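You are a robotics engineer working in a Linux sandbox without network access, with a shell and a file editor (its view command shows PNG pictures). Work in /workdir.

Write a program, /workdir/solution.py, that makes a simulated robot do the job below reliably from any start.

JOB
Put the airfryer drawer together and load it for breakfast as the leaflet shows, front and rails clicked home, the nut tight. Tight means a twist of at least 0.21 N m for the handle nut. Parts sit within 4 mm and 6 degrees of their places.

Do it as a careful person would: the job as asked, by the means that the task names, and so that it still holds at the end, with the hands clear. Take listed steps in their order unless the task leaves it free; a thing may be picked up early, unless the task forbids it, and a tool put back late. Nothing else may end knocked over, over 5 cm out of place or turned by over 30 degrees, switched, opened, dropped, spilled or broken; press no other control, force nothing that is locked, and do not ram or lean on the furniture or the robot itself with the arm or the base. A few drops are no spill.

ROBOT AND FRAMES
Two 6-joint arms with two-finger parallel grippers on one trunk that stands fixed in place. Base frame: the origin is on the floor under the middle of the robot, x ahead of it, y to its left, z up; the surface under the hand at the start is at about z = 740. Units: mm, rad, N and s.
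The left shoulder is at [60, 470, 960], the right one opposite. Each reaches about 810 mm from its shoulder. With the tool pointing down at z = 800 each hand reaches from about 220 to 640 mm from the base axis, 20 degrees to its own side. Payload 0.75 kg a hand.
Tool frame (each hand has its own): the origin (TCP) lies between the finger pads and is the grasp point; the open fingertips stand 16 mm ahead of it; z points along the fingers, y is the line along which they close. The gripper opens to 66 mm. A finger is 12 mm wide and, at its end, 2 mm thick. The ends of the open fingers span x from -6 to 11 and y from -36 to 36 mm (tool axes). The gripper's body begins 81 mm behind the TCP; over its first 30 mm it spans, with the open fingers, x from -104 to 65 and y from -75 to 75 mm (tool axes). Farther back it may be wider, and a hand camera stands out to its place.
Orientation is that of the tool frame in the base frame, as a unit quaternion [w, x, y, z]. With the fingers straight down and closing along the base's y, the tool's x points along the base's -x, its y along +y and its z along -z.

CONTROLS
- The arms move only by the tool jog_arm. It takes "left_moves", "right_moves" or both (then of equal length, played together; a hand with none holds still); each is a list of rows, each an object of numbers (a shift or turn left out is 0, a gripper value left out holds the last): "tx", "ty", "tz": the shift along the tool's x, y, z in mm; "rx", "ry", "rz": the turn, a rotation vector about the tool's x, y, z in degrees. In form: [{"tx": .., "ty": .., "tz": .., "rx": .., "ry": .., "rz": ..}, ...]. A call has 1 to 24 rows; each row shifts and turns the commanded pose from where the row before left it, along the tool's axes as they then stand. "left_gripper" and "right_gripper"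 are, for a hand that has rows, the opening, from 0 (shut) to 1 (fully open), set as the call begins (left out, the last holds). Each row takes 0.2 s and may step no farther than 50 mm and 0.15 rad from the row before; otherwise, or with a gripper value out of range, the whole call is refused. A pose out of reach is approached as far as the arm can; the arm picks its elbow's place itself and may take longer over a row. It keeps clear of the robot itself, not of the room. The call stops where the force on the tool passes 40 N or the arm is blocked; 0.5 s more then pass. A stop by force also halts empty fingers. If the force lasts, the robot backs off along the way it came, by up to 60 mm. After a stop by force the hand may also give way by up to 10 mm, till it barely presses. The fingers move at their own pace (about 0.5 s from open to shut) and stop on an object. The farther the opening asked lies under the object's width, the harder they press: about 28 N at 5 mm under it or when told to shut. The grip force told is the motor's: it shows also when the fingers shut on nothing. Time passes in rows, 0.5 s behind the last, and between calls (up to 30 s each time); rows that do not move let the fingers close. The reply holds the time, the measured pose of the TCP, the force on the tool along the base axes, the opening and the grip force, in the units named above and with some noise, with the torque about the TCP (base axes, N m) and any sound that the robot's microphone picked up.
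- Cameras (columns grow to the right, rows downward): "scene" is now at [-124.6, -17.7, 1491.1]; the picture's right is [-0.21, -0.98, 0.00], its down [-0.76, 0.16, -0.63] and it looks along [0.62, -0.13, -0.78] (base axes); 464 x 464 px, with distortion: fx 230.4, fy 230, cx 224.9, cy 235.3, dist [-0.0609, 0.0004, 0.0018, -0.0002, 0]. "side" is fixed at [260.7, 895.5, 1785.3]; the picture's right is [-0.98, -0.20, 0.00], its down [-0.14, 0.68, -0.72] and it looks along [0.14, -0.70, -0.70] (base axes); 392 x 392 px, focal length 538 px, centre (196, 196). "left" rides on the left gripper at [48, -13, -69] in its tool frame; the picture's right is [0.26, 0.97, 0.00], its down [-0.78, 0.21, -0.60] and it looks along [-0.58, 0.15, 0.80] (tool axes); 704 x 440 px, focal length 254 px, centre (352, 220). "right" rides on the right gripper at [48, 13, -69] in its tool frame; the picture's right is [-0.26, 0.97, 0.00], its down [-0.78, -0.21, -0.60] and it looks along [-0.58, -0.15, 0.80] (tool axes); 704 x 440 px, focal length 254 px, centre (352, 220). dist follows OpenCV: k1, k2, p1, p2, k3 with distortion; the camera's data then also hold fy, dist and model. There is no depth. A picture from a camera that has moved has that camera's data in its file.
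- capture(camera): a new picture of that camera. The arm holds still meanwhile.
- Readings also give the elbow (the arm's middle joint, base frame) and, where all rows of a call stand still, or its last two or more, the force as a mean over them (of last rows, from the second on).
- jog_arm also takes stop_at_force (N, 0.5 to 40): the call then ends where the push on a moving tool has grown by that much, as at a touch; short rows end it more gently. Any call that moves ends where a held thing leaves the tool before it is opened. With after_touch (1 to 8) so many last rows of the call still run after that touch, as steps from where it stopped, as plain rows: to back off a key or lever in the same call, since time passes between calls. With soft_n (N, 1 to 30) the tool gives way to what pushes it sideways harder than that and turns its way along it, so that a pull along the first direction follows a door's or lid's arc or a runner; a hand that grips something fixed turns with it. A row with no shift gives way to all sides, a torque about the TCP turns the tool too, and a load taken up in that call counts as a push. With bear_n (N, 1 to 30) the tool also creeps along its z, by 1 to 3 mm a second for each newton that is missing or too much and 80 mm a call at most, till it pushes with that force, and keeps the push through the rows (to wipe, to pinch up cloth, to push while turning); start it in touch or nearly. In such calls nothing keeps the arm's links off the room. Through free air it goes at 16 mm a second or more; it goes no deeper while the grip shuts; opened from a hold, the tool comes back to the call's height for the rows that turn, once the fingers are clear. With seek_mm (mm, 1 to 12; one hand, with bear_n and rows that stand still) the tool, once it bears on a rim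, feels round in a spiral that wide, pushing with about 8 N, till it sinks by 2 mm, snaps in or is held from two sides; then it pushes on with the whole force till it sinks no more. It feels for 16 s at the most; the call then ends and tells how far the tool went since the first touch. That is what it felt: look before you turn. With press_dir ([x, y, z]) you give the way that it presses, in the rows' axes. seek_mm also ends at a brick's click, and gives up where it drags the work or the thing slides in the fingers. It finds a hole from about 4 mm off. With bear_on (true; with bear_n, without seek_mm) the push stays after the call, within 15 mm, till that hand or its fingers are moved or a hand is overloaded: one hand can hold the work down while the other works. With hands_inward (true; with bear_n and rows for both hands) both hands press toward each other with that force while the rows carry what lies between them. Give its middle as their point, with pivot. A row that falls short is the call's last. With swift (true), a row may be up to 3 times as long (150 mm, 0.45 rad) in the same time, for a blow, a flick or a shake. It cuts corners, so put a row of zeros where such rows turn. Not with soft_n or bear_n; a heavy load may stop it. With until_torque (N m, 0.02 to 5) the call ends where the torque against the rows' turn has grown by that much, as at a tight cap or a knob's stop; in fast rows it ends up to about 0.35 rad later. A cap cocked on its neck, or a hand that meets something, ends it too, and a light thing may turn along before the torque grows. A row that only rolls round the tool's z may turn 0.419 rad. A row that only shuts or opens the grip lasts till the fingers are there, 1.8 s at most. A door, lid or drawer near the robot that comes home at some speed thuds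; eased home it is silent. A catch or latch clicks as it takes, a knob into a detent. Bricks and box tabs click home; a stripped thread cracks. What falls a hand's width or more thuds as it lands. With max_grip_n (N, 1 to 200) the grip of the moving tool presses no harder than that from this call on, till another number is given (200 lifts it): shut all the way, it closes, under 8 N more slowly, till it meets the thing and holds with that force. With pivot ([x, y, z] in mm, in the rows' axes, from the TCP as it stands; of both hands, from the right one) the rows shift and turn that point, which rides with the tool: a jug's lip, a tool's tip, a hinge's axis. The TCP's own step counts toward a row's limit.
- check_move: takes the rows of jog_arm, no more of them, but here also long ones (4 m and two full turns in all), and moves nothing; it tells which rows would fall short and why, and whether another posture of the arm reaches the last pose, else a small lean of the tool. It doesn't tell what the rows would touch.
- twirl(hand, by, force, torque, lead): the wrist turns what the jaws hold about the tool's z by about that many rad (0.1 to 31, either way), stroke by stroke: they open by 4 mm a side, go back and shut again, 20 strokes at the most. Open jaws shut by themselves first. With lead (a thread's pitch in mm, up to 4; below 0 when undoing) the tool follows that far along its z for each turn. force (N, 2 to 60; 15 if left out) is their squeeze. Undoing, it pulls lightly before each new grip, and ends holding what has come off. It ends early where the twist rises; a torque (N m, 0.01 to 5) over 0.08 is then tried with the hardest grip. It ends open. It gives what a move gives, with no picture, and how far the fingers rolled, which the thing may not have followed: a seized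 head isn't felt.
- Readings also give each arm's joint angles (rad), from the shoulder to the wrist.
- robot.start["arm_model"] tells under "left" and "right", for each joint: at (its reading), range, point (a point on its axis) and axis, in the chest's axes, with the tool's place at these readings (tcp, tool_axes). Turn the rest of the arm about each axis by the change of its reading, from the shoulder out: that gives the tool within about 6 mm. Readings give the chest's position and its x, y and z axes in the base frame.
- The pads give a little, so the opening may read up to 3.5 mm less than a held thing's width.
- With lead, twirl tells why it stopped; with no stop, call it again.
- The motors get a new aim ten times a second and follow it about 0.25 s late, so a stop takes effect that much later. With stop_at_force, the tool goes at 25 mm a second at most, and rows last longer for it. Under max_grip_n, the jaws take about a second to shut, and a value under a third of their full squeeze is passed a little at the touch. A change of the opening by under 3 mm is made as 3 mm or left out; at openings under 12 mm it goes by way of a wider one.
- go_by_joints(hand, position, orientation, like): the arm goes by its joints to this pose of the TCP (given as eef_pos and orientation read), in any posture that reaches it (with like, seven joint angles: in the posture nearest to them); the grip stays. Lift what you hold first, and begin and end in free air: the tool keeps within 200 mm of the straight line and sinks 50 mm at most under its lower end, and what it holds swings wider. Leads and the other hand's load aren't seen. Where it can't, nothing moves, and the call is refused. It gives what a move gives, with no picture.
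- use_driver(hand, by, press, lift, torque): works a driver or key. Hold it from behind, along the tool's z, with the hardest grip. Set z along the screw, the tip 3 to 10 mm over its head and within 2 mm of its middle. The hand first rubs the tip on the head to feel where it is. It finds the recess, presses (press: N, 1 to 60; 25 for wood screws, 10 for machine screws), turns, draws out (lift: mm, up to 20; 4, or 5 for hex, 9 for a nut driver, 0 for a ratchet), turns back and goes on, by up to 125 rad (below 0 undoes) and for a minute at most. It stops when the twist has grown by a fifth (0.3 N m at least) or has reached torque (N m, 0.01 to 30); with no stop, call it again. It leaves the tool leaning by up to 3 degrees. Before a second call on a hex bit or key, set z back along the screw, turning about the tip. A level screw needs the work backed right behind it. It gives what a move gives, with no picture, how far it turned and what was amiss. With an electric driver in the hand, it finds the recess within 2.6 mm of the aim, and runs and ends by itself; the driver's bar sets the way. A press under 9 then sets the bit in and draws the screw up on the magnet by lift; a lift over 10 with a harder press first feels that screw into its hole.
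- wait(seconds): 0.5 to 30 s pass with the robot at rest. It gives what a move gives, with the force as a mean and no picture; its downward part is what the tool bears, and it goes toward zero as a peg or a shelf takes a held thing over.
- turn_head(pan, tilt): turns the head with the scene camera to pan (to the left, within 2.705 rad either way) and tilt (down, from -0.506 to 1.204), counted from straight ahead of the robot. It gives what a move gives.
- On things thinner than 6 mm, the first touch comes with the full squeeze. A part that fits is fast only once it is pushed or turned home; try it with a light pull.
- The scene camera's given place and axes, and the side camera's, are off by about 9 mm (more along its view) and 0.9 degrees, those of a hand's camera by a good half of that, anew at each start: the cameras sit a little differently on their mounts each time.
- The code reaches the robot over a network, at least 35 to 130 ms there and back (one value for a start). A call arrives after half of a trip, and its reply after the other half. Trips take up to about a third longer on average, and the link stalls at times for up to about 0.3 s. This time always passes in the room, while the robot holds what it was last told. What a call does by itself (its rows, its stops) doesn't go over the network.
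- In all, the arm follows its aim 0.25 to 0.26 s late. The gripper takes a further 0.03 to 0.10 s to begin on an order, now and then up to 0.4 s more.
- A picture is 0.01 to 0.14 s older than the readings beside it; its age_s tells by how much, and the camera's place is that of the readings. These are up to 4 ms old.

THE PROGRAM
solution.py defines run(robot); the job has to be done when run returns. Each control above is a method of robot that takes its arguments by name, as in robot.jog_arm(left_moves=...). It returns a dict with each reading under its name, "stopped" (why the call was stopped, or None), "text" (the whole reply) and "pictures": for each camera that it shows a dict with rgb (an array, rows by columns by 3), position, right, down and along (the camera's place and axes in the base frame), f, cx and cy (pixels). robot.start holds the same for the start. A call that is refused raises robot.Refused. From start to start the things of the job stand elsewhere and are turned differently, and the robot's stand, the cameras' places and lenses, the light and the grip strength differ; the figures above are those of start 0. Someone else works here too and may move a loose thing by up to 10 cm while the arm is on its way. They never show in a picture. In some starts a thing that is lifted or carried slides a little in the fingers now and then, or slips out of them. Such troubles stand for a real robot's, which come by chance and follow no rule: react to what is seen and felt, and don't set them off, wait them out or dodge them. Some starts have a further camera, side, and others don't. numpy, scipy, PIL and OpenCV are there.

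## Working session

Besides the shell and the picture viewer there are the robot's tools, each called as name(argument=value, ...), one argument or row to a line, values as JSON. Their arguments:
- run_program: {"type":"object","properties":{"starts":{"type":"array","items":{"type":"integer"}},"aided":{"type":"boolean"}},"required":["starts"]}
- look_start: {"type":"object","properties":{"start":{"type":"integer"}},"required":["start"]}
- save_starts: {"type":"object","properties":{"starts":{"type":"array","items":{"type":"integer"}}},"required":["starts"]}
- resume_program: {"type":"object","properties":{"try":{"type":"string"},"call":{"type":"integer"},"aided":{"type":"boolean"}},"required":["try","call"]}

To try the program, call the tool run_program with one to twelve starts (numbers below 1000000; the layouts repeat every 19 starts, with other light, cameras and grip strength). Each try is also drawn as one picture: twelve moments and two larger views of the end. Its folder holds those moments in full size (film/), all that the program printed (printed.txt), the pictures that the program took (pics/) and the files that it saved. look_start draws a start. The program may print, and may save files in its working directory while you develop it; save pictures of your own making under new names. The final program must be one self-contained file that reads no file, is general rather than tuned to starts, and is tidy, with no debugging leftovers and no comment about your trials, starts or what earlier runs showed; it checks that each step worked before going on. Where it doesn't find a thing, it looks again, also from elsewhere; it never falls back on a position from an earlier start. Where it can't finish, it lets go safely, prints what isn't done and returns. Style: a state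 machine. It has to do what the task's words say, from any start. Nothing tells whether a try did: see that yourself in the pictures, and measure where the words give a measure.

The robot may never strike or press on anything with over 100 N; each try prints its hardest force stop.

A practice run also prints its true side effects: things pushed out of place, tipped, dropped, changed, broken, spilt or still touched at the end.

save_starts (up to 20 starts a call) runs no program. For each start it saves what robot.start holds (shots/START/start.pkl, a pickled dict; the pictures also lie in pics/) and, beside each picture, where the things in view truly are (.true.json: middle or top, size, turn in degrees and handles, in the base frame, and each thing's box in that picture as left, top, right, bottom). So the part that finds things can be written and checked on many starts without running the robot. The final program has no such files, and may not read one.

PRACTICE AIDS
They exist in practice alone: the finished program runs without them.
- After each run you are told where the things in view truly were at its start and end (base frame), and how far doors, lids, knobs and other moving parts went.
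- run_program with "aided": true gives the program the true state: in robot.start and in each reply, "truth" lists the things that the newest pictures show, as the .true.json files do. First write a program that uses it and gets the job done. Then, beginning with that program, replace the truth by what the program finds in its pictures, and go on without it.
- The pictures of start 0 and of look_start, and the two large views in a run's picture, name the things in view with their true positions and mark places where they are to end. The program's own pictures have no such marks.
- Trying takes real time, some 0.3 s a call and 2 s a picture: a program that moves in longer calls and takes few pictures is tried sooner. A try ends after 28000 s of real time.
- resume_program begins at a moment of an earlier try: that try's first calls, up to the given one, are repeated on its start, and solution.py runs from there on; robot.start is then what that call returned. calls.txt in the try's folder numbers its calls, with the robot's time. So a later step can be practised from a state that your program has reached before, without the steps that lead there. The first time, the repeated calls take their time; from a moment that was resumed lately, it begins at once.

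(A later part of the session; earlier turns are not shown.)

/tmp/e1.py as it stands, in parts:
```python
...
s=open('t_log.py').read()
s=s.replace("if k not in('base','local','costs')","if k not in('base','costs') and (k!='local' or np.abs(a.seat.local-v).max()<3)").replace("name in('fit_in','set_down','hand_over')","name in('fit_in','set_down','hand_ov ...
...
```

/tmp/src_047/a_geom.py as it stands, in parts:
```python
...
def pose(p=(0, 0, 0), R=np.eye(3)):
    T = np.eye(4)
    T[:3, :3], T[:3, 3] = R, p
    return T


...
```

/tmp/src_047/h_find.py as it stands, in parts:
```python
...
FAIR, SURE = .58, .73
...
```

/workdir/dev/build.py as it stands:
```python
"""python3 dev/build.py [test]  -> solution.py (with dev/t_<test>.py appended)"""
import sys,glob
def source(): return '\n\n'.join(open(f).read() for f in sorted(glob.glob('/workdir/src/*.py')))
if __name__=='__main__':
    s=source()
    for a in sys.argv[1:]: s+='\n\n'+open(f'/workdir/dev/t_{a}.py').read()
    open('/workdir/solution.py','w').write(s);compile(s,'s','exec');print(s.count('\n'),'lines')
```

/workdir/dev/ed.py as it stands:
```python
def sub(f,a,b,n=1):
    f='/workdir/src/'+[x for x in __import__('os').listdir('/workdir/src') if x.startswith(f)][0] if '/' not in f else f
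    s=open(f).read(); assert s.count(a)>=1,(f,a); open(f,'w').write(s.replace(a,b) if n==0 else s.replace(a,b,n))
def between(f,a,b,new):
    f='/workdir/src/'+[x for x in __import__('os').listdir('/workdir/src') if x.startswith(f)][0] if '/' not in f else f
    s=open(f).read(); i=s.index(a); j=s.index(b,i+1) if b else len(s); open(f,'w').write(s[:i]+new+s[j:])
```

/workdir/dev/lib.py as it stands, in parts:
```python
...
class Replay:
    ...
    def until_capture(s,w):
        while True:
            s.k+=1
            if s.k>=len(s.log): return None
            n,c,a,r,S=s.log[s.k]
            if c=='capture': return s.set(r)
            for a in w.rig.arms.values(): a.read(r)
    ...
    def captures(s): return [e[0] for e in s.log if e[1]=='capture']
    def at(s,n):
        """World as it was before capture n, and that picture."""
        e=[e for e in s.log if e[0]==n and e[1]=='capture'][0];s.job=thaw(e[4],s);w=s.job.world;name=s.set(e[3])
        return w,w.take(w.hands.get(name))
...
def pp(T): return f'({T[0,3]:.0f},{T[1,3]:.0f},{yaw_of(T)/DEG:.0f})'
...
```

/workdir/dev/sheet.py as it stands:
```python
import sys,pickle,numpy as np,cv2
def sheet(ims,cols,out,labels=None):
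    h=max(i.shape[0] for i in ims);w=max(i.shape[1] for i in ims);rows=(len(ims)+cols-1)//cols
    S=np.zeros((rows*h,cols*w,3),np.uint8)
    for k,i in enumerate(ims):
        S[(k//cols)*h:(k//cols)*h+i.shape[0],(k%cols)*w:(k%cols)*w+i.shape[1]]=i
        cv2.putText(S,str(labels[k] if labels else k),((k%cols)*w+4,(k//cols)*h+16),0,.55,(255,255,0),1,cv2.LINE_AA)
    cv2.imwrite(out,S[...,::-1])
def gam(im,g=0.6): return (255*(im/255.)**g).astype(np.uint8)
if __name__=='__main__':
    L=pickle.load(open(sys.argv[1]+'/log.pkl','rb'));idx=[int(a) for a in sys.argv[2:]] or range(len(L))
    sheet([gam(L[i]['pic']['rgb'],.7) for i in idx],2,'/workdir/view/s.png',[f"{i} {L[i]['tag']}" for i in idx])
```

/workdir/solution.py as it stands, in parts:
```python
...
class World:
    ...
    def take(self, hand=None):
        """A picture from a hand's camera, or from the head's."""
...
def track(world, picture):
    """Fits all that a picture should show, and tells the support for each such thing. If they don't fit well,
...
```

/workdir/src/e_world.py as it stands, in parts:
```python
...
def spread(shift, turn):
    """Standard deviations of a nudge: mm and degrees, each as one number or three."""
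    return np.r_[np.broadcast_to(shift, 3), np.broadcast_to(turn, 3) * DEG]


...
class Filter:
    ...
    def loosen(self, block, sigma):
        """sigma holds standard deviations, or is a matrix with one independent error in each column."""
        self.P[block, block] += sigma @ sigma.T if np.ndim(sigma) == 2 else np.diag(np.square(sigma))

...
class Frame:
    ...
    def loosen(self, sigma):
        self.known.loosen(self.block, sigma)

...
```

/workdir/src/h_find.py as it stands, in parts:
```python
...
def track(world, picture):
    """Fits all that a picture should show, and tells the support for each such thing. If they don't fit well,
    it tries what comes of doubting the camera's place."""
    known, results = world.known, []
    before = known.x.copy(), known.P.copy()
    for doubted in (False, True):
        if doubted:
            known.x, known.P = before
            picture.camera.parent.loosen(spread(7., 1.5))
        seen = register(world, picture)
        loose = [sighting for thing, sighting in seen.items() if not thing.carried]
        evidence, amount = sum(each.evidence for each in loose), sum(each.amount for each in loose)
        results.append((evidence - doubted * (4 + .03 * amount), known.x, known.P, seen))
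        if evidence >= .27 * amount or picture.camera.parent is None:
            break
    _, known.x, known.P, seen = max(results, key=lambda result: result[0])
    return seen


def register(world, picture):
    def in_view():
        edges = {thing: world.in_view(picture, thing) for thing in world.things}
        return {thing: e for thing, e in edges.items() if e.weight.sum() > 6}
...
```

```bash
cd /workdir; cat src/g_world.py src/i_move.py
```

```text
# ---------------------------------------------------------------- the world: hands, parts, and looking at them

AIM_PIXEL = np.array([0., -.38, 1.])


class World:
    def __init__(self, robot):
        self.rig, self.known, self.rng = Rig(robot), Filter(), np.random.default_rng(0)
        self.hands = {side: Hand(self.known, arm) for side, arm in self.rig.arms.items()}
        self.scene_camera = None
        self.board, self.pan, self.front, self.handle, self.nut, self.plate = (Thing(self.known, *what) for what in (
            ('board', 'grey'), ('pan', 'dark'), ('front', 'dark'), ('handle', 'slate'), ('nut', 'red'), ('plate', 'black')))
        self.moulds = [Thing(self.known, 'mould', colour) for colour in ('teal', 'teal', 'orange', 'orange')]
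        self.rails = [Thing(self.known, 'rail', 'grey') for _ in range(2)]
        self.spits = [Thing(self.known, 'spit', 'pink') for _ in range(4)]
        self.parts = [self.pan, self.front, self.plate, self.nut, *self.moulds, *self.spits, self.handle, *self.rails]
        self.leaflet = [self.front, self.handle, self.nut, self.plate, *self.moulds, *self.rails, *self.spits]
        self.front.seat = Seat(self.pan, (107.5, 0, 10), 25.4, 18., push=16., feel=4., aside=12.)
        self.handle.seat = Seat(self.front, (26.4, 0, 45), 30., 4.5, feel=5., aside=10., over=10.)
        self.nut.seat = Seat(self.front, (26.4, 0, 69), 6.5, 3.7, feel=6., aside=10., over=10.)
        self.plate.seat = Seat(self.pan, (0, 0, 3.6), 68., 6., play=2.)
        for mould, (x, y) in zip(self.moulds, ((-45, 36), (45, -36), (45, 36), (-45, -36))):
            mould.seat = Seat(self.plate, (x, y, 0), 15., 6.)
        for rail, y in zip(self.rails, (78.5, -78.5)):
            rail.seat = Seat(self.pan, (0, y, 65.6), 17.4, 8., push=19., feel=3.)
        for spit, x in zip(self.spits, (-60, -20, 20, 60)):
            spit.seat = Seat(self.pan, (x, -.5, 83.3), 10., 4.5)
        self.nut_tight = False

    @property
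    def things(self):
        return [thing for thing in [self.board] + self.parts if thing.found]

    def other(self, hand):
        return self.hands['left' if hand.arm.side == 'right' else 'right']

    def share_out(self):
        """Of two loose parts that are alike, the one more to the left gets the seat that is more to the left."""
        for a, b in (self.moulds[:2], self.moulds[2:], self.rails):
            crossed = (a.middle[1] - b.middle[1]) * (a.seat.T[1, 3] - b.seat.T[1, 3]) < 0
            if crossed and all(part.found and part.parent is None and not part.misses for part in (a, b)):
                i, j = self.leaflet.index(a), self.leaflet.index(b)
                self.leaflet[i], self.leaflet[j], a.seat, b.seat = b, a, b.seat, a.seat

    # room

    def obstacles(self, but=(), hands=None):
        """Shapes and poses of all that is known, but for some things or hands and what rides on them."""
        bodies = [(thing.shape, thing.T) for thing in self.things if not any(thing is one or thing.rides_on(one) for one in but)]
        return bodies + [body for hand in (self.hands.values() if hands is None else hands) if hand not in but for body in hand.bodies()]

    def room(self, bodies, obstacles, enough=30., need=-np.inf):
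        """How far bodies keep from obstacles, the table and what stands behind the board."""
        corners = np.vstack([apply(T, shape.all) for shape, T in bodies])
        least = min(enough, corners[:, 2].min() - TABLE_TOP)
        if self.board.found:
            behind = apply(inv(self.board.T), corners)
            least = min(least, np.min(BOARD_HALF[1] + 95 + .3 * behind[:, 2] - behind[:, 1]))
        return least_gap(bodies, obstacles, least, need)

    def clear(self, bodies, obstacles, need):
        return self.room(bodies, obstacles, need, need) >= need

    # pictures

    def take(self, hand=None):
        """A picture from a hand's camera, or from the head's."""
        name = hand.arm.side if hand else 'scene'
        data = self.rig.call('capture', camera=name)['pictures'][name]
        C = pose(data['position'], square_up(np.c_[data['right'], data['down'], data['along']]))
        if hand:
            hand.see(C)
        elif self.scene_camera is None:
            self.scene_camera = Camera(self.known, C, spread(9., .8))
        for each in self.hands.values():
            each.catch_up()
        camera = hand.camera if hand else self.scene_camera
        camera.picture = Picture(data, camera)
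        return camera.picture

    def in_view(self, picture, thing):
        """The edges of a thing that a picture should show."""
        C, T = picture.camera.T, thing.T
        edges = edges_of(thing.shape, apply(inv(T), C[:3, 3]), picture.focal[0])
        X = apply(inv(C) @ T, edges.point)
        edges = edges.pick((X[:, 2] > 25) & picture.within(picture.project(X)))
        blinds = [(other.shape, other.T, -.25) for other in self.things if other is not thing]
        for hand in self.hands.values():
            blinds += [(shape, B, 1.) for shape, B in hand.bodies()[:2 if picture.camera is hand.camera else 4]]
        for shape, B, margin in blinds:
            if len(edges):
                edges = edges.pick(~shape.hides(apply(inv(B), C[:3, 3]), apply(inv(B) @ T, edges.point), margin))
        return edges.thinned(260) if len(edges) else edges

    def views(self, hand, target, distance, heights=(90, 75, 60), rolls=range(0, 360, 20)):
        """Poses of the tool from which its camera has target clear of the fingers, with their joint angles."""
        aim = unit(hand.camera.local[:3, :3] @ AIM_PIXEL)
        side = unit(np.cross(aim, UP))
        for height in heights:
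            for bearing in range(0, 360, 30) if height < 90 else (0,):
                out = rz(bearing * DEG) @ ry(-height * DEG)[:, 0]
                level = rz(bearing * DEG)[:, 1]
                R0 = np.c_[-out, level, np.cross(-out, level)] @ np.c_[aim, side, np.cross(aim, side)].T
                for roll in rolls:
                    R = rot(out * roll * DEG) @ R0
                    T = pose(target + out * distance - R @ hand.camera.local[:3, 3], R)
                    q = hand.joints_for(T)
                    if hand.arm.reaches(T, q, 8):
                        yield T, q, (height, bearing)
# ---------------------------------------------------------------- moving a hand among the things

def lifted(T, height):
    return pose(height * UP) @ T


def apart(A, B):
    """How far two poses are apart, a turn counting as its way at 100 mm."""
    d = between(A, B)
    return max(np.linalg.norm(d[:3]), 100 * np.linalg.norm(d[3:]))


class Mover:
    """Takes one hand to true poses, and looks through its camera."""

    def __init__(self, world, hand):
        self.world, self.hand, self.arm = world, hand, hand.arm

    def bodies(self, T):
        """The hand and its load with the tool at T."""
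        shift = T @ inv(self.hand.T)
        return self.hand.bodies(T) + [(thing.shape, shift @ thing.T) for thing in self.world.things if thing.rides_on(self.hand)]

    def joints(self, T):
        """The joint angles for T, which is first drawn toward the shoulder if it's too far away."""
        while self.arm.stretch(T) > 596:
            T = pose(2 * unit((self.arm.shoulder - apply(T, (0, 0, -HAND))) * [1, 1, .2])) @ T
        return self.hand.joints_for(T)

    def sampled(self, a, b, step):
        n = int(max(apart(self.arm.forward(a), self.arm.forward(b)) / step, np.abs(b - a).max() * 150 / step)) + 1
        return list(np.linspace(a, b, n + 1)[1:])

    def ascent(self, T, q, height, step):
        """The joint angles from q, at which the tool is at T, straight up to a height."""
        path = [q]
        for rise in np.linspace(0, height - T[2, 3], int((height - T[2, 3]) / step) + 2)[1:] if height > T[2, 3] else ():
            path.append(np.clip(path[-1] + wrap(self.joints(lifted(T, rise)) - path[-1]), JOINT_LOW, JOINT_HIGH))
        return path

    def route(self, goal, step):
        """A free way to the joint angles goal, as low as may be: up, across and down."""
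        world, hand = self.world, self.hand
        obstacles = world.obstacles(but=[hand])
        ends = [hand.T, hand.pose_at(goal)]
        rooms = [world.room(self.bodies(T), obstacles) for T in ends]
        trunk = min(15., self.arm.trunk_gap(np.array(ends)).min() - 4)

        def free(path, growth):
            for q in path[::max(1, int(24 / step))]:
                T = hand.pose_at(q)
                need = min(20., *(room - 2 + max(growth * apart(T, end), apart(T, end) / 4 - 40) for room, end in zip(rooms, ends)))
                if self.arm.trunk_gap(T) < trunk or not world.clear(self.bodies(T), obstacles, need):
                    return False
            return True

        low = min(T[2, 3] for T in ends)
        for height in (0, low + 35, low + 70, low + 110, low + 160, 1080):
            up, down = (self.ascent(T, q, height, step) for T, q in zip(ends, (self.arm.q, goal)))
            across = self.sampled(up[-1], down[-1], step)
            if free(across, .15) and free(up[1:] + down[1:], 0):
                return up[1:] + up[-1:] * (len(up) > 1) + across + down[::-1]
        return None

    def reach_one(self, goals):
        """Goes through free air to the first of some joint angles to which it finds a way, and tells whether there is one."""
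        for goal in itertools.islice(goals, 5):
            path = self.route(goal, 22. if self.hand.held else 36.)
            if path:
                stopped = self.arm.follow(path, settle=True)
                if stopped:
                    raise Trouble(f'the {self.arm.side} hand was stopped on its way: {stopped}')
                return True
        return False

    def travel(self, T):
        if not self.reach_one([self.joints(T)]):
            raise Trouble(f'the {self.arm.side} hand has no free way')

    def line(self, goal, step):
        """The joint angles along a straight line from the tool's pose to goal."""
        start, path = self.hand.T, [self.arm.q]
        n = int(apart(start, goal) / step) + 1
        for k in range(1, n + 1):
            path.append(self.hand.joints_for(blend(start, goal, k / n), path[-1]))
        return path[1:]

    def glide(self, goal, step=10., settle=True, **how):
        """Goes straight to goal; tells why it was stopped, if it was."""
        return self.arm.follow(self.line(goal, step), settle=settle, **how)

    def come_to(self, goal, within=.7, tries=4):
        """Goes to a goal nearby until the readings agree with it."""
        for _ in range(tries):
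            if apart(self.hand.T, goal) < within or self.glide(goal, 6.):
                break
        return apart(self.hand.T, goal)

    def park(self):
        """Holds the hand up at its own side, out of the other's way."""
        T = pose((450, -430 * self.arm.sign, 1150), ry(-80 * DEG) @ DOWN)
        if apart(self.arm.forward(self.arm.q), T) > 40:
            self.travel(self.hand.pose_at(self.arm.solve(T)))
        if not self.arm.in_step:
            self.arm.fall_in_step()

    def face(self, target, distance, heights=(90, 75, 60), across=None):
        """Turns the camera on target, with the picture's width along the direction across if one is given."""
        world, hand = self.world, self.hand

        def cost(view):
            T, q, (height, _) = view
            wide = T[:3, :3] @ hand.camera.local[:3, 0]
            askew = 0 if across is None else 2 * np.arccos(min(1, abs(wide @ across)))
            return abs(heights[0] - height) / 25 + askew + .4 * abs(q[3]) + .25 * np.abs(q - self.arm.q).sum()

        if self.arm.width < OPEN - 5:
            self.arm.grip(OPEN)
        obstacles = world.obstacles(but=[hand])
        views = sorted(world.views(hand, target, distance, heights), key=cost)[:40]
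        return self.reach_one(q for T, q, _ in views if world.clear(self.bodies(T), obstacles, 20))

    def watch(self, part, base):
        """Puts the camera where it can best tell how a part stands to the one that is to take it, if it can."""
        world, hand, now = self.world, self.hand, self.arm.q
        obstacles, other, options = world.obstacles(but=[hand]), world.other(hand).bodies(), {}
        for distance in (230, 310, 400):
            views = world.views(hand, (part.middle + base.middle) / 2, distance, (28, 42, 58), range(0, 360, 45))
            for T, q, way in sorted(views, key=lambda view: np.abs(view[1] - now).sum() + 2 * abs(view[1][3])):
                if (way in options or q[4] < .3 or abs(q[3]) > 1.9 or not world.clear(hand.bodies(T), obstacles, 25)
                        or least_gap(hand.bodies(T), other, 70, 70) < 70):
                    continue
                self.arm.q = q
                cost = np.log(vagueness(world, hand.camera.picture, part, base)) + .05 * np.abs(q - now).sum()
                options[way] = cost + .5 * hand.misgivings(T), q
                self.arm.q = now
            if len(options) > 5:
                break
        return self.reach_one(q for _, q in sorted(options.values(), key=lambda option: option[0]))


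def vagueness(world, picture, part, base):
    """About how far off a picture from its camera's present place would leave the part's foot, sideways of base."""
    at = np.c_[np.eye(3), -skew(part.T[:3, 3] - CENTRE)][:2]
    total = 0
    for thing in (part, base):
        about = np.linalg.inv(twist(thing.middle))
        H = about.T @ np.diag(spread(4., 3.) ** -2.) @ about
        edges = world.in_view(picture, thing)
        if len(edges):
            J = Trace(picture, thing, edges).J
            H += J.T @ (J * edges.weight[:, None]) / (1 + edges.weight.sum() / 60)
        total += np.trace(at @ np.linalg.solve(H, at.T))
    return np.sqrt(total)
```

```bash
cd /workdir; sed -n 322,340p src/l_hands.py; sed -n 1,140p src/m_job.py
```

```text
            return handle.T @ pose(R=rz(HANDLE_LEAD - yaw_of(handle.local))) @ inv(handle.T)

        self.advance(backed(turn() @ handle.T @ grasp.T, 20), 10.)
        self.advance(turn() @ handle.T @ grasp.T, 5.)
        self.come_to(turn() @ handle.T @ grasp.T, 1.)
        self.arm.grip(0, 10.)
        for _ in range(3):
            world.pan.loosen(spread((1.5, 1.5, .1), (.1, .1, .7)))
            handle.loosen(spread((.7, .7, .4), (.8, .8, 3.)))
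            self.look(thorough=True)
            if abs(HANDLE_LEAD - yaw_of(handle.local)) < 1.3 * DEG:
                break
            self.come_to(turn() @ self.hand.T, .8, 2)
        self.arm.grip(grasp.opening)
        self.withdraw()
# ---------------------------------------------------------------- the job

SURVEY = ((130, -10, 460), (330, -20, 340), (90, -90, 330), (90, 90, 360))
MOST_STEPS, MOST_TROUBLES, MOST_SEARCHES, MOST_MISSES, MOST_PECKS, MOST_DRAGS = 900, 50, 6, 2, 4, 8
MOST_STROKES, MOST_STRAIGHTENINGS, ASKEW = 180, 2, 3.8 * DEG


class Job:
    """The job as a state machine: each state is a method that does one step, checks it, and names the next."""

    def __init__(self, robot):
        self.world = World(robot)
        left, right = (Worker(self.world, hand) for hand in self.world.hands.values())
        left.mate, right.mate = right, left
        self.workers = {left.hand: left, right.hand: right}
        self.state, self.plan, self.way, self.fixed, self.arranged = self.get_ready, None, None, [self.world.board], False
        self.active, self.nut_way, self.twists, self.reluctance = None, 0, [], FIRST_DRAG
        self.steps = self.troubles = self.surveys = self.drags = self.pecks = self.strokes = self.straightenings = self.inspections = 0

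    def step(self):
        self.steps += 1
        try:
            self.state = self.state()
        except Trouble as trouble:
            self.troubles += 1
            print(f'{self.state.__name__}: {trouble}')
            self.state = self.recover
        if self.state and (self.steps > MOST_STEPS or self.troubles > MOST_TROUBLES):
            self.state = self.finish

    @property
    def holder(self):
        return next((worker for worker in self.workers.values() if worker.hand.held), None)

    def nearest(self, place):
        """The hands that hold nothing, the one nearer to a place first."""
        free = [worker for worker in self.workers.values() if not worker.hand.held]
        return sorted(free, key=lambda worker: np.linalg.norm(worker.arm.shoulder - place))

    def loose_parts(self):
        return [part for part in self.world.parts if part.parent is None]

    # finding the parts

    def get_ready(self):
        """Takes the hands aside, and lets each camera learn its place from the fingers."""
        world = self.world
        try_seats(world)
        for worker in self.workers.values():
            worker.park()
        for hand in world.hands.values():
            for width, fitter, subject in ((30., acquire, world), (OPEN, fit, world.known)):
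                hand.arm.grip(width)
                fitter(subject, world.take(hand), {hand: finger_edges(hand.arm.width, hand.camera.local[:3, 3])})
        picture = world.take()
        find_board(world, picture)
        take_stock(world, picture, [world.pan, world.front, world.nut, *world.moulds, *world.spits])
        return self.survey

    def survey(self):
        """Each hand looks over its half of the board, from other places each time."""
        world = self.world
        scatter, self.surveys = min(90., 45. * self.surveys), self.surveys + 1
        for worker in self.nearest(CENTRE):
            worker.mate.park()
            for x, y, distance in SURVEY:
                B, (dx, dy) = world.board.T, world.rng.uniform(-scatter, scatter, 2)
                if worker.face(apply(B, (worker.arm.sign * x + dx, y + dy, 10)), distance, (90, 78, 66, 54), B[:3, 0]):
                    take_stock(world, world.take(worker.hand), self.loose_parts())
        return self.find_ledge if world.pan.found else self.decide

    def find_ledge(self):
        """Looks down beside the ends of the pan until it is plain which of them has the ledge."""
        world = self.world
        for end in (150, -150, 200, -200):
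            if world.pan.votes >= 2:
                break
            place = apply(world.pan.T, (end, 0, 10))
            worker = self.nearest(place)[0]
            worker.mate.park()
            if worker.face(place, 300):
                take_stock(world, world.take(worker.hand), [])
        return self.decide

    def search(self):
        """Looks for a part where it was last, with one hand and then the other, and else all over the board."""
        world, part = self.world, self.wanted()
        part.searches += 1
        workers = self.nearest(part.middle)
        if part.best is None or part.searches > len(workers):
            part.found = part.doubted = False
            return self.survey
        worker, place = workers[part.searches - 1], np.r_[part.middle[:2], BOARD_TOP + 20]
        worker.mate.park()
        if worker.face(place, 240 + part.shape.radius, (90, 78, 66, 54)):
            worker.look()
            take_white(world, worker.picture)
            part.doubted = False
            share = worker.share(part)
            part.found = bool(find(world, worker.picture, part, place, 220, max(FAIR, share + .02))) or share > FAIR
            if not part.found and part.seat and np.linalg.norm((place - part.seat.T[:3, 3])[:2]) < 100:
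                try_poses(world, worker.picture, part, [part.seat.T], doubt=lambda *_: spread(3., 2.), parent=part.seat.base, plain=.3)
        return self.decide

    def wanted(self):
        """A part that has to be looked for: one that isn't needed yet is sought less long."""
        for part in self.world.parts:
            if part.found and not part.doubted:
                part.searches = 0
            elif part.searches < (MOST_SEARCHES if part in (self.world.pan, self.next_part()) else 3):
                return part
        return None

    def next_part(self):
        return next((part for part in self.world.leaflet if not part.seated), None)

    # choosing the next step

    def decide(self):
        world, part, self.active = self.world, self.next_part(), None
        if self.wanted():
            return self.search
        if not world.pan.found:
            return self.finish
        if self.holder:
            return self.think_again
        if not self.arranged:
            return self.arrange
        if world.nut.seated and not world.nut_tight and self.strokes < MOST_STROKES:
            return self.reach_nut
        if part is None:
            return self.inspect
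        if not part.found:
            return self.finish
        self.plan = plan_fitting(world, part) or plan_making_room(world, part)
        if self.plan is None:
            self.arranged, part.stuck = False, part.stuck + 1
            raise Trouble(f'there is no way to put the {part.name} in')
        return self.fetch
```

```bash
cd /workdir/dev; cat > /tmp/e.py <<'EOF'
from ed import *
sub('h_','''    _, known.x, known.P, seen = max(results, key=lambda result: result[0])
    return seen


def register''','''    _, known.x, known.P, seen = max(results, key=lambda result: result[0])
    if picture.camera.parent and world.board in seen and seen[world.board].share > FAIR:
        world.allow_for_shove(picture.camera.parent)
    return seen


def register''')
sub('g_','''    # room
''','''    def allow_for_shove(self, hand):
        """If a hand seems far off its readings, it is the board that has been shifted, with all that lies on it."""
        drift = self.known.x[hand.drift][:2]
        if np.linalg.norm(drift) > 15:
            for thing in self.things:
                if thing.parent is None:
                    thing.nominal = pose((*-drift, 0)) @ thing.nominal
                    thing.loosen(spread((3., 3., 0), (0, 0, 1.)))
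            drift[:] = 0

    # room
''')
EOF
PYTHONPATH=. python3 /tmp/e.py; cat t_log.py; cat lib.py | head -80; ls ../runs/047_start301 | head -30
```

```text
import pickle,time,os,io,types,traceback
np.set_printoptions(precision=1,suppress=True,linewidth=170)
def _shared():
    S={('g',k):v for k,v in globals().items() if isinstance(v,(type,types.FunctionType)) and not k.startswith('_') and (getattr(v,'__module__',None)==Job.__module__)}
    for k,v in KINDS.items(): S['kind',k]=v;S['shape',k]=v.shape
    for k,v in GRASPS.items():
        for n,g in enumerate(v): S['grasp',k,n]=g
    return S
_S={}
def freeze(job):
    if not _S: _S.update({id(v):k for k,v in _shared().items()})
    f=io.BytesIO()
    class P(pickle.Pickler):
        def persistent_id(s,o):
            if o is job.world.rig.robot: return ('robot',)
            if isinstance(o,Picture): return ('picture',)
            if isinstance(o,Spy): return ('spy',)
            return _S.get(id(o))
    P(f).dump(job);return f.getvalue()
def thaw(b,robot):
    S=_shared();S['robot',]=robot;S['picture',]=None;S['spy',]=None
    class U(pickle.Unpickler):
        def persistent_load(s,k): return S[tuple(k)]
    job=U(io.BytesIO(b)).load();vars(job.world.rig).pop('call',None)
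    fresh=Job(robot)
    for a,b in [(job,fresh),(job.world,fresh.world),(job.world.rig,fresh.world.rig),*zip(job.world.rig.arms.values(),fresh.world.rig.arms.values()),*zip(job.workers.values(),fresh.workers.values()),*zip(job.workers,fresh.workers),*zip([job.world.board]+job.world.parts,[fresh.world.board]+fresh.world.parts)]:
        for k,v in vars(b).items():
            if k not in vars(a): setattr(a,k,v)
    for a,b in zip(job.world.leaflet,fresh.world.leaflet):
        for k,v in vars(b.seat).items():
            if k not in('base','costs') and (k!='local' or np.abs(a.seat.local-v).max()<3): setattr(a.seat,k,v)
    for w in job.workers.values(): w.picture=w.hand.camera.picture=Picture(dict(rgb=np.zeros((440,704,3),np.uint8),f=254.,cx=352,cy=220),w.hand.camera)
    return job
TN={'pan':'fryer pan','front':'drawer front','handle':'drawer handle','nut':'handle nut','plate':'crisper plate','teal mould':'teal egg mould','orange mould':'orange egg mould','rail':'notched rail','spit':'sausage spit','board':'white kitchen board'}
def versus(t,truth):
    c=apply(t.T,t.shape.centre);o=[x for x in truth if x['name']==TN[t.name]]
    if not o: return None,None
    x=min(o,key=lambda x:np.linalg.norm(c-x['centre']));return c-x['centre'],x
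def rel(a,b):
    T=inv(b)@a;return f'{T[:3,3]} rot{rotvec(T[:3,:3])/DEG}'
def shares(m): return ' '.join(f'{t.name.split()[-1]}:{v.share:.2f}/{v.amount:.0f}' for t,v in m.seen.items() if v.amount>25 or t is m.hand.held)
class Spy:
    """Logs every call, with the state before it."""
    def __init__(s,job,first=0):
        rig=job.world.rig
        s.job,s.n,s.call,s.f,s.t,s.last=job,first,rig.call,open('log.pk','wb'),open('trace.txt','w'),{};rig.call=s
        pickle.dump((first,'start',{},{k:v for k,v in rig.robot.start.items() if k!='pictures'},None),s.f)
    def say(s,*a): print(f'[{s.n}]',*a,file=s.t,flush=True)
    def __call__(s,control,**a):
        S=freeze(s.job) if control=='capture' else None
        r=s.call(control,**a);s.n+=1
        q=dict(r)
        if control!='capture': q.pop('pictures',None)
        else: q['pictures']={k:dict(v,rgb=cv2.imencode('.png',np.asarray(v['rgb']),[cv2.IMWRITE_PNG_COMPRESSION,1])[1]) for k,v in r['pictures'].items()}
        pickle.dump((s.n,control,a,q,S),s.f);s.f.flush();s.last=r
        if control=='capture': s.cap=r
        if 'clock' in r: s.clock=r['clock']
        if r.get('stopped') or r.get('heard'): s.say(f'   {control}: {str(r.get("stopped"))[:110]} {r.get("heard") or ""}')
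        if 'the right tool went since the first touch' in r or 'the left tool went since the first touch' in r: s.say('   seek',[v for k,v in r.items() if 'first touch' in k])
        return r
def tell_plan(p):
    return f"{p.part.name} cost {p.cost:.1f} {p.hand.arm.side} tilt {p.grasp.tilt} at {p.grasp.point}"+(f" > {p.second.tilt}" if p.second else '')+(' final' if p.final else f' to {p.target[:2,3]}')
def instrument(spy):
    def after(cls,name,f):
        old=getattr(cls,name)
        def new(self,*a,**k):
            r=old(self,*a,**k);f(self,r,*a,**k);return r
        setattr(cls,name,new)
    def look(m,r,*a,**k):
        if spy.job.state.__name__ in('run_down','pull_up') and m.share(m.world.nut)>.55: return
        h=m.hand.held or m.mate.hand.held;extra=''
        if h and h.seat and apart(h.T,h.seat.T)<130: extra=' seat '+rel(h.T,h.seat.T)
        if m.hand.held: extra+=f' grip {rel(m.hand.T,h.T@m.hand.grasp.T)} w{m.arm.width:.1f}'
        spy.say(f'  look {m.arm.side[0]}',shares(m),extra)
    after(Worker,'look',look)
    def closed(m,r,part,grasp):
        spy.say(f'  closed {m.arm.width:.1f}',rel(m.hand.T,part.T@grasp.T))
    after(Worker,'close_on',closed)
    def stroked(m,r,way,firm):
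        if firm: spy.say(f'  firm {r:.2f} height {m.world.nut.seat.height(m.world.nut):.1f} handle {yaw_of(m.world.handle.local)/DEG:.1f}')
    after(Worker,'stroke',stroked)
    low=Worker.lower
    def lower(m,T):
        low(m,T);p=m.hand.held;d=(inv(p.seat.T)@p.T)[:3,3];g=(inv(p.seat.T)@T)[:3,3]
        if np.hypot(*g[:2])<20: vars(spy).setdefault('steps',[]).append(f'{g[2]:.0f}:{d[0]-g[0]:.1f},{d[1]-g[1]:.1f},{d[2]-g[2]:.1f}')
    Worker.lower=lower
    tch=Worker.touched
    def touched(m,share):
        if getattr(spy,'steps',None): spy.say('  sink',' '.join(spy.steps));spy.steps=[]
        tch(m,share)
    Worker.touched=touched
    old=globals()['vagueness']
    def vag(world,picture,part,base):
        v=old(world,picture,part,base)
        if picture.camera.parent.held: spy.say(f'  vagueness {v:.2f}')
        return v
    globals()['vagueness']=vag
PLACES={'drawer front':[(121.3,0,52,0)],'drawer handle':[(168.5,0,64,0)],'handle nut':[(133,0,81,None)],'crisper plate':[(0,0,28.5,180)],'teal egg mould':[(-45,36,23.5,None),(45,-36,23.5,None)],'orange egg mould':[(45,36,23.5,None),(-45,-36,23.5,None)],'notched rail':[(0,78.5,79,180),(0,-78.5,79,180)],'sausage spit':[(x,-4.5,84,0) for x in(-60,-20,20,60)]}
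def judge_truth(truth):
    pan=[t for t in truth if t['name']=='fryer pan']
    if not pan: return 'no pan'
    P=pose(np.array(pan[0]['centre'])-[0,0,41],rz(pan[0]['yaw']*DEG))@pose((-11.5,0,0));out=[];n=0;worst=0
    for t in truth:
        if t['name'] in PLACES:
            c=apply(inv(P),t['centre']);p=min(PLACES[t['name']],key=lambda p:np.linalg.norm(c-p[:3]));d=c-p[:3];n+=1
            dy=0 if p[3] is None else wrap(t['yaw']-pan[0]['yaw'],p[3] or 360);tl=t['tilt']*('spit' not in t['name']);worst=max(worst,np.linalg.norm(d))
            if np.linalg.norm(d)>2.9 or abs(dy)>4 or tl>3: out.append(f"{t['name'].split()[-1]}{np.round(d).astype(int)}y{dy:.0f}t{tl}")
    return f'{n}/14 seen, worst {worst:.1f} '+' '.join(out[:5])
def run(robot):
    n=0;until=None
    if robot.start.get('clock',0)>1:
        tag,n=open('/workdir/dev/resume.txt').read().split()[:2];n=int(n)
        job=thaw(open(f'/workdir/runs/{tag}/state_{n}.pk','rb').read(),robot)
        try_seats(job.world);job.troubles=0
        for a in job.world.rig.arms.values():
            if a.side+'_eef_pos' in robot.start: a.read(robot.start)
    else: job=Job(robot)
    spy=Spy(job,n);instrument(spy);t0=time.time();stop=open('/workdir/dev/stop.txt').read().strip() if os.path.exists('/workdir/dev/stop.txt') else ''
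    while job.state:
        name=job.state.__name__;before=job.troubles
        if not os.path.exists(f'state_{spy.n}.pk'): open(f'state_{spy.n}.pk','wb').write(freeze(job))
        if name not in('decide','deliver','run_down','pull_up'): spy.say(f'== {name}',tell_plan(job.plan) if name in('fetch',) else job.wanted().name if name=='search' else job.plan.part.name if name in('fit_in','set_down','hand_over','set_right') else '',f'({getattr(spy,"clock",0):.0f} s, real {time.time()-t0:.0f}, cpu {time.process_time():.0f})')
        if stop and eval(stop): break
        if os.path.exists('/workdir/dev/exp.py'):
            G=dict(globals());exec(open('/workdir/dev/exp.py').read(),G)
            if G['when'](job,name,spy):
                try: G['experiment'](job,spy)
                except Exception: print(traceback.format_exc()[-700:])
                break
        try:
            out=io.StringIO()
            with contextlib.redirect_stdout(out): job.step()
            if out.getvalue(): spy.say('!!',out.getvalue().strip());print(f'[{spy.n}]',out.getvalue().strip()[:90])
        except Exception: spy.say(traceback.format_exc());print(traceback.format_exc()[-700:]);break
        if name=='check' or name=='inspect':
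            for p in ([job.plan.part] if name=='check' else job.world.leaflet): spy.say('  sits',p.name,rel(p.T,p.seat.T))
    r=job.world.rig.call('capture',camera='scene')
    if 'truth' in r: print('JUDGE',judge_truth(r['truth']));spy.say('JUDGE',judge_truth(r['truth']))
    open('state_end.pk','wb').write(freeze(job))
    print(f'calls {spy.n} clock {getattr(spy,"clock",0):.0f} real {time.time()-t0:.0f} cpu {time.process_time():.0f} troubles {job.troubles}')
import glob,sys,pickle,time,json
sys.path.insert(0,'/workdir/dev')
for _f in sorted(glob.glob('/workdir/src/*.py')): exec(compile(open(_f).read(),_f,'exec'),globals())
from sheet import sheet,gam
np.set_printoptions(precision=2,suppress=True,linewidth=170)
def overlay(w,pic,z=1,ctr=None,size=None,g=.7,fingers=False,things=None):
    im=gam(pic.rgb,g);size=size or tuple(int(v*z) for v in pic.size);ctr=pic.size/2-.5 if ctr is None else ctr;o=np.array(size)/2-.5-z*np.array(ctr)
    im=cv2.warpAffine(im,np.array([[z,0,o[0]],[0,z,o[1]]],float),size,flags=cv2.INTER_CUBIC);C=inv(pic.camera.T)
    for t in (w.things if things is None else things):
        e=w.in_view(pic,t)
        if not len(e): continue
        for p in pic.project(apply(C@t.T,e.point)): cv2.circle(im,tuple(((p*z+o)*16).astype(int)),12,(0,255,0),-1,cv2.LINE_AA,4)
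    if fingers:
        for h in w.hands.values():
            if h.camera is pic.camera:
                for s,T in h.bodies()[:2]:
                    X=apply(C@T,s.skin)
                    for p in pic.project(X[X[:,2]>5]): cv2.circle(im,tuple((np.clip(p*z+o,-99,3000)*16).astype(int)),12,(255,0,255),-1,cv2.LINE_AA,4)
    return im
exec(open('/workdir/dev/t_log.py').read())
np.set_printoptions(precision=2,suppress=True,linewidth=170)
def folder(tag): return sorted(glob.glob(f'/workdir/runs/*{tag}'))[-1]
def load(tag):
    f=open(folder(tag)+'/log.pk','rb');L=[]
    while True:
        try: L.append(pickle.load(f))
        except Exception: return L
def truth_of(start):
    out={}
    for c in ('scene','side','left','right'):
        try: T=json.load(open(f'/workdir/shots/{start%19}/pics/000_{c}.true.json'))['things']
        except Exception: continue
        for t in T: out[t['name'],tuple(t['centre'])]=t
    return list(out.values())
class Replay:
    Refused=ValueError
    def __init__(s,tag): s.log=load(tag);s.start=s.log[0][3];s.k=0
    def set(s,r): s.r=dict(r,pictures={k:dict(v,rgb=cv2.imdecode(v['rgb'],1)) for k,v in r['pictures'].items()});return list(r['pictures'])[0]
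    def until_capture(s,w):
        while True:
            s.k+=1
            if s.k>=len(s.log): return None
            n,c,a,r,S=s.log[s.k]
            if c=='capture': return s.set(r)
            for a in w.rig.arms.values(): a.read(r)
    def capture(s,camera): return s.r
    def captures(s): return [e[0] for e in s.log if e[1]=='capture']
    def at(s,n):
        """World as it was before capture n, and that picture."""
        e=[e for e in s.log if e[0]==n and e[1]=='capture'][0];s.job=thaw(e[4],s);w=s.job.world;name=s.set(e[3])
        return w,w.take(w.hands.get(name))
def state(tag,n):
    R=Replay(tag);return thaw(open(folder(tag)+f'/state_{n}.pk','rb').read(),R),R
def pp(T): return f'({T[0,3]:.0f},{T[1,3]:.0f},{yaw_of(T)/DEG:.0f})'
def true_at(R,n,name):
    return [(e[0],t['centre'],t['yaw'],t['tilt']) for e in R.log if e[0]==n for t in e[3].get('truth',[]) if t['name']==TN[name]]
calls.txt
film
film.png
log.pk
pics
printed.txt
solution.py
state_0.pk
state_104.pk
state_111.pk
state_112.pk
state_118.pk
state_13.pk
state_136.pk
state_156.pk
state_165.pk
state_182.pk
state_185.pk
state_201.pk
state_206.pk
state_208.pk
state_210.pk
state_216.pk
state_235.pk
state_237.pk
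state_253.pk
state_256.pk
state_270.pk
state_273.pk
state_278.pk
```

```bash
cd /workdir/dev; export OMP_NUM_THREADS=1 OPENBLAS_NUM_THREADS=1 PYTHONPATH=.:$PYTHONPATH; cat > tmp.py <<'EOF'
from lib import *
R=Replay('047_start301');cs=[c for c in R.captures() if c>165]
w,p=R.at(cs[0]);R.k=[i for i,e in enumerate(R.log) if e[0]==cs[0]][0]
track(w,p)
for i in range(16):
    name=R.until_capture(w)
    if name is None: break
    h=w.hands.get(name)
    p=w.take(h);s=track(w,p)
    print(R.log[R.k][0],name,pp(w.board.T),w.known.x[h.drift][:3],round(s[w.board].share,2) if w.board in s else None)
EOF
python3 tmp.py; python3 build.py log; cd ..; wc -l solution.py
```

```text
170 left (498,81,-89) [-1.58  1.04 -1.85] 0.85
185 left (498,81,-89) [ 0.3  -0.26  1.61] 0.51
189 left (498,81,-89) [-2.35 -1.4   0.91] 0.51
191 left (498,81,-89) [-2.43 -1.62  0.5 ] 0.44
206 right (505,39,-89) [0.   0.   1.79] 0.64
208 right (505,39,-89) [0.27 0.21 1.91] 0.65
210 right (505,39,-89) [-0.37  0.79  1.84] 0.64
216 left (505,39,-89) [-0.2  -1.8   0.78] 0.61
218 left (505,39,-89) [ 2.21 -0.64 -0.05] 0.71
220 left (505,39,-89) [ 3.2  -0.9  -0.19] 0.7
223 left (505,39,-88) [-0.49  0.74 -0.03] 0.63
225 left (505,39,-88) [-0.8   0.15  0.05] 0.85
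228 right (505,39,-88) [-2.81 -0.16 -0.86] 0.71
230 right (505,39,-88) [-3.07 -1.12  0.44] 0.86
233 right (505,39,-88) [ 0.39 -0.23 -0.72] 0.58
235 right (505,39,-88) [ 1.66 -0.58  0.42] 0.62
3039 lines
3039 solution.py
```

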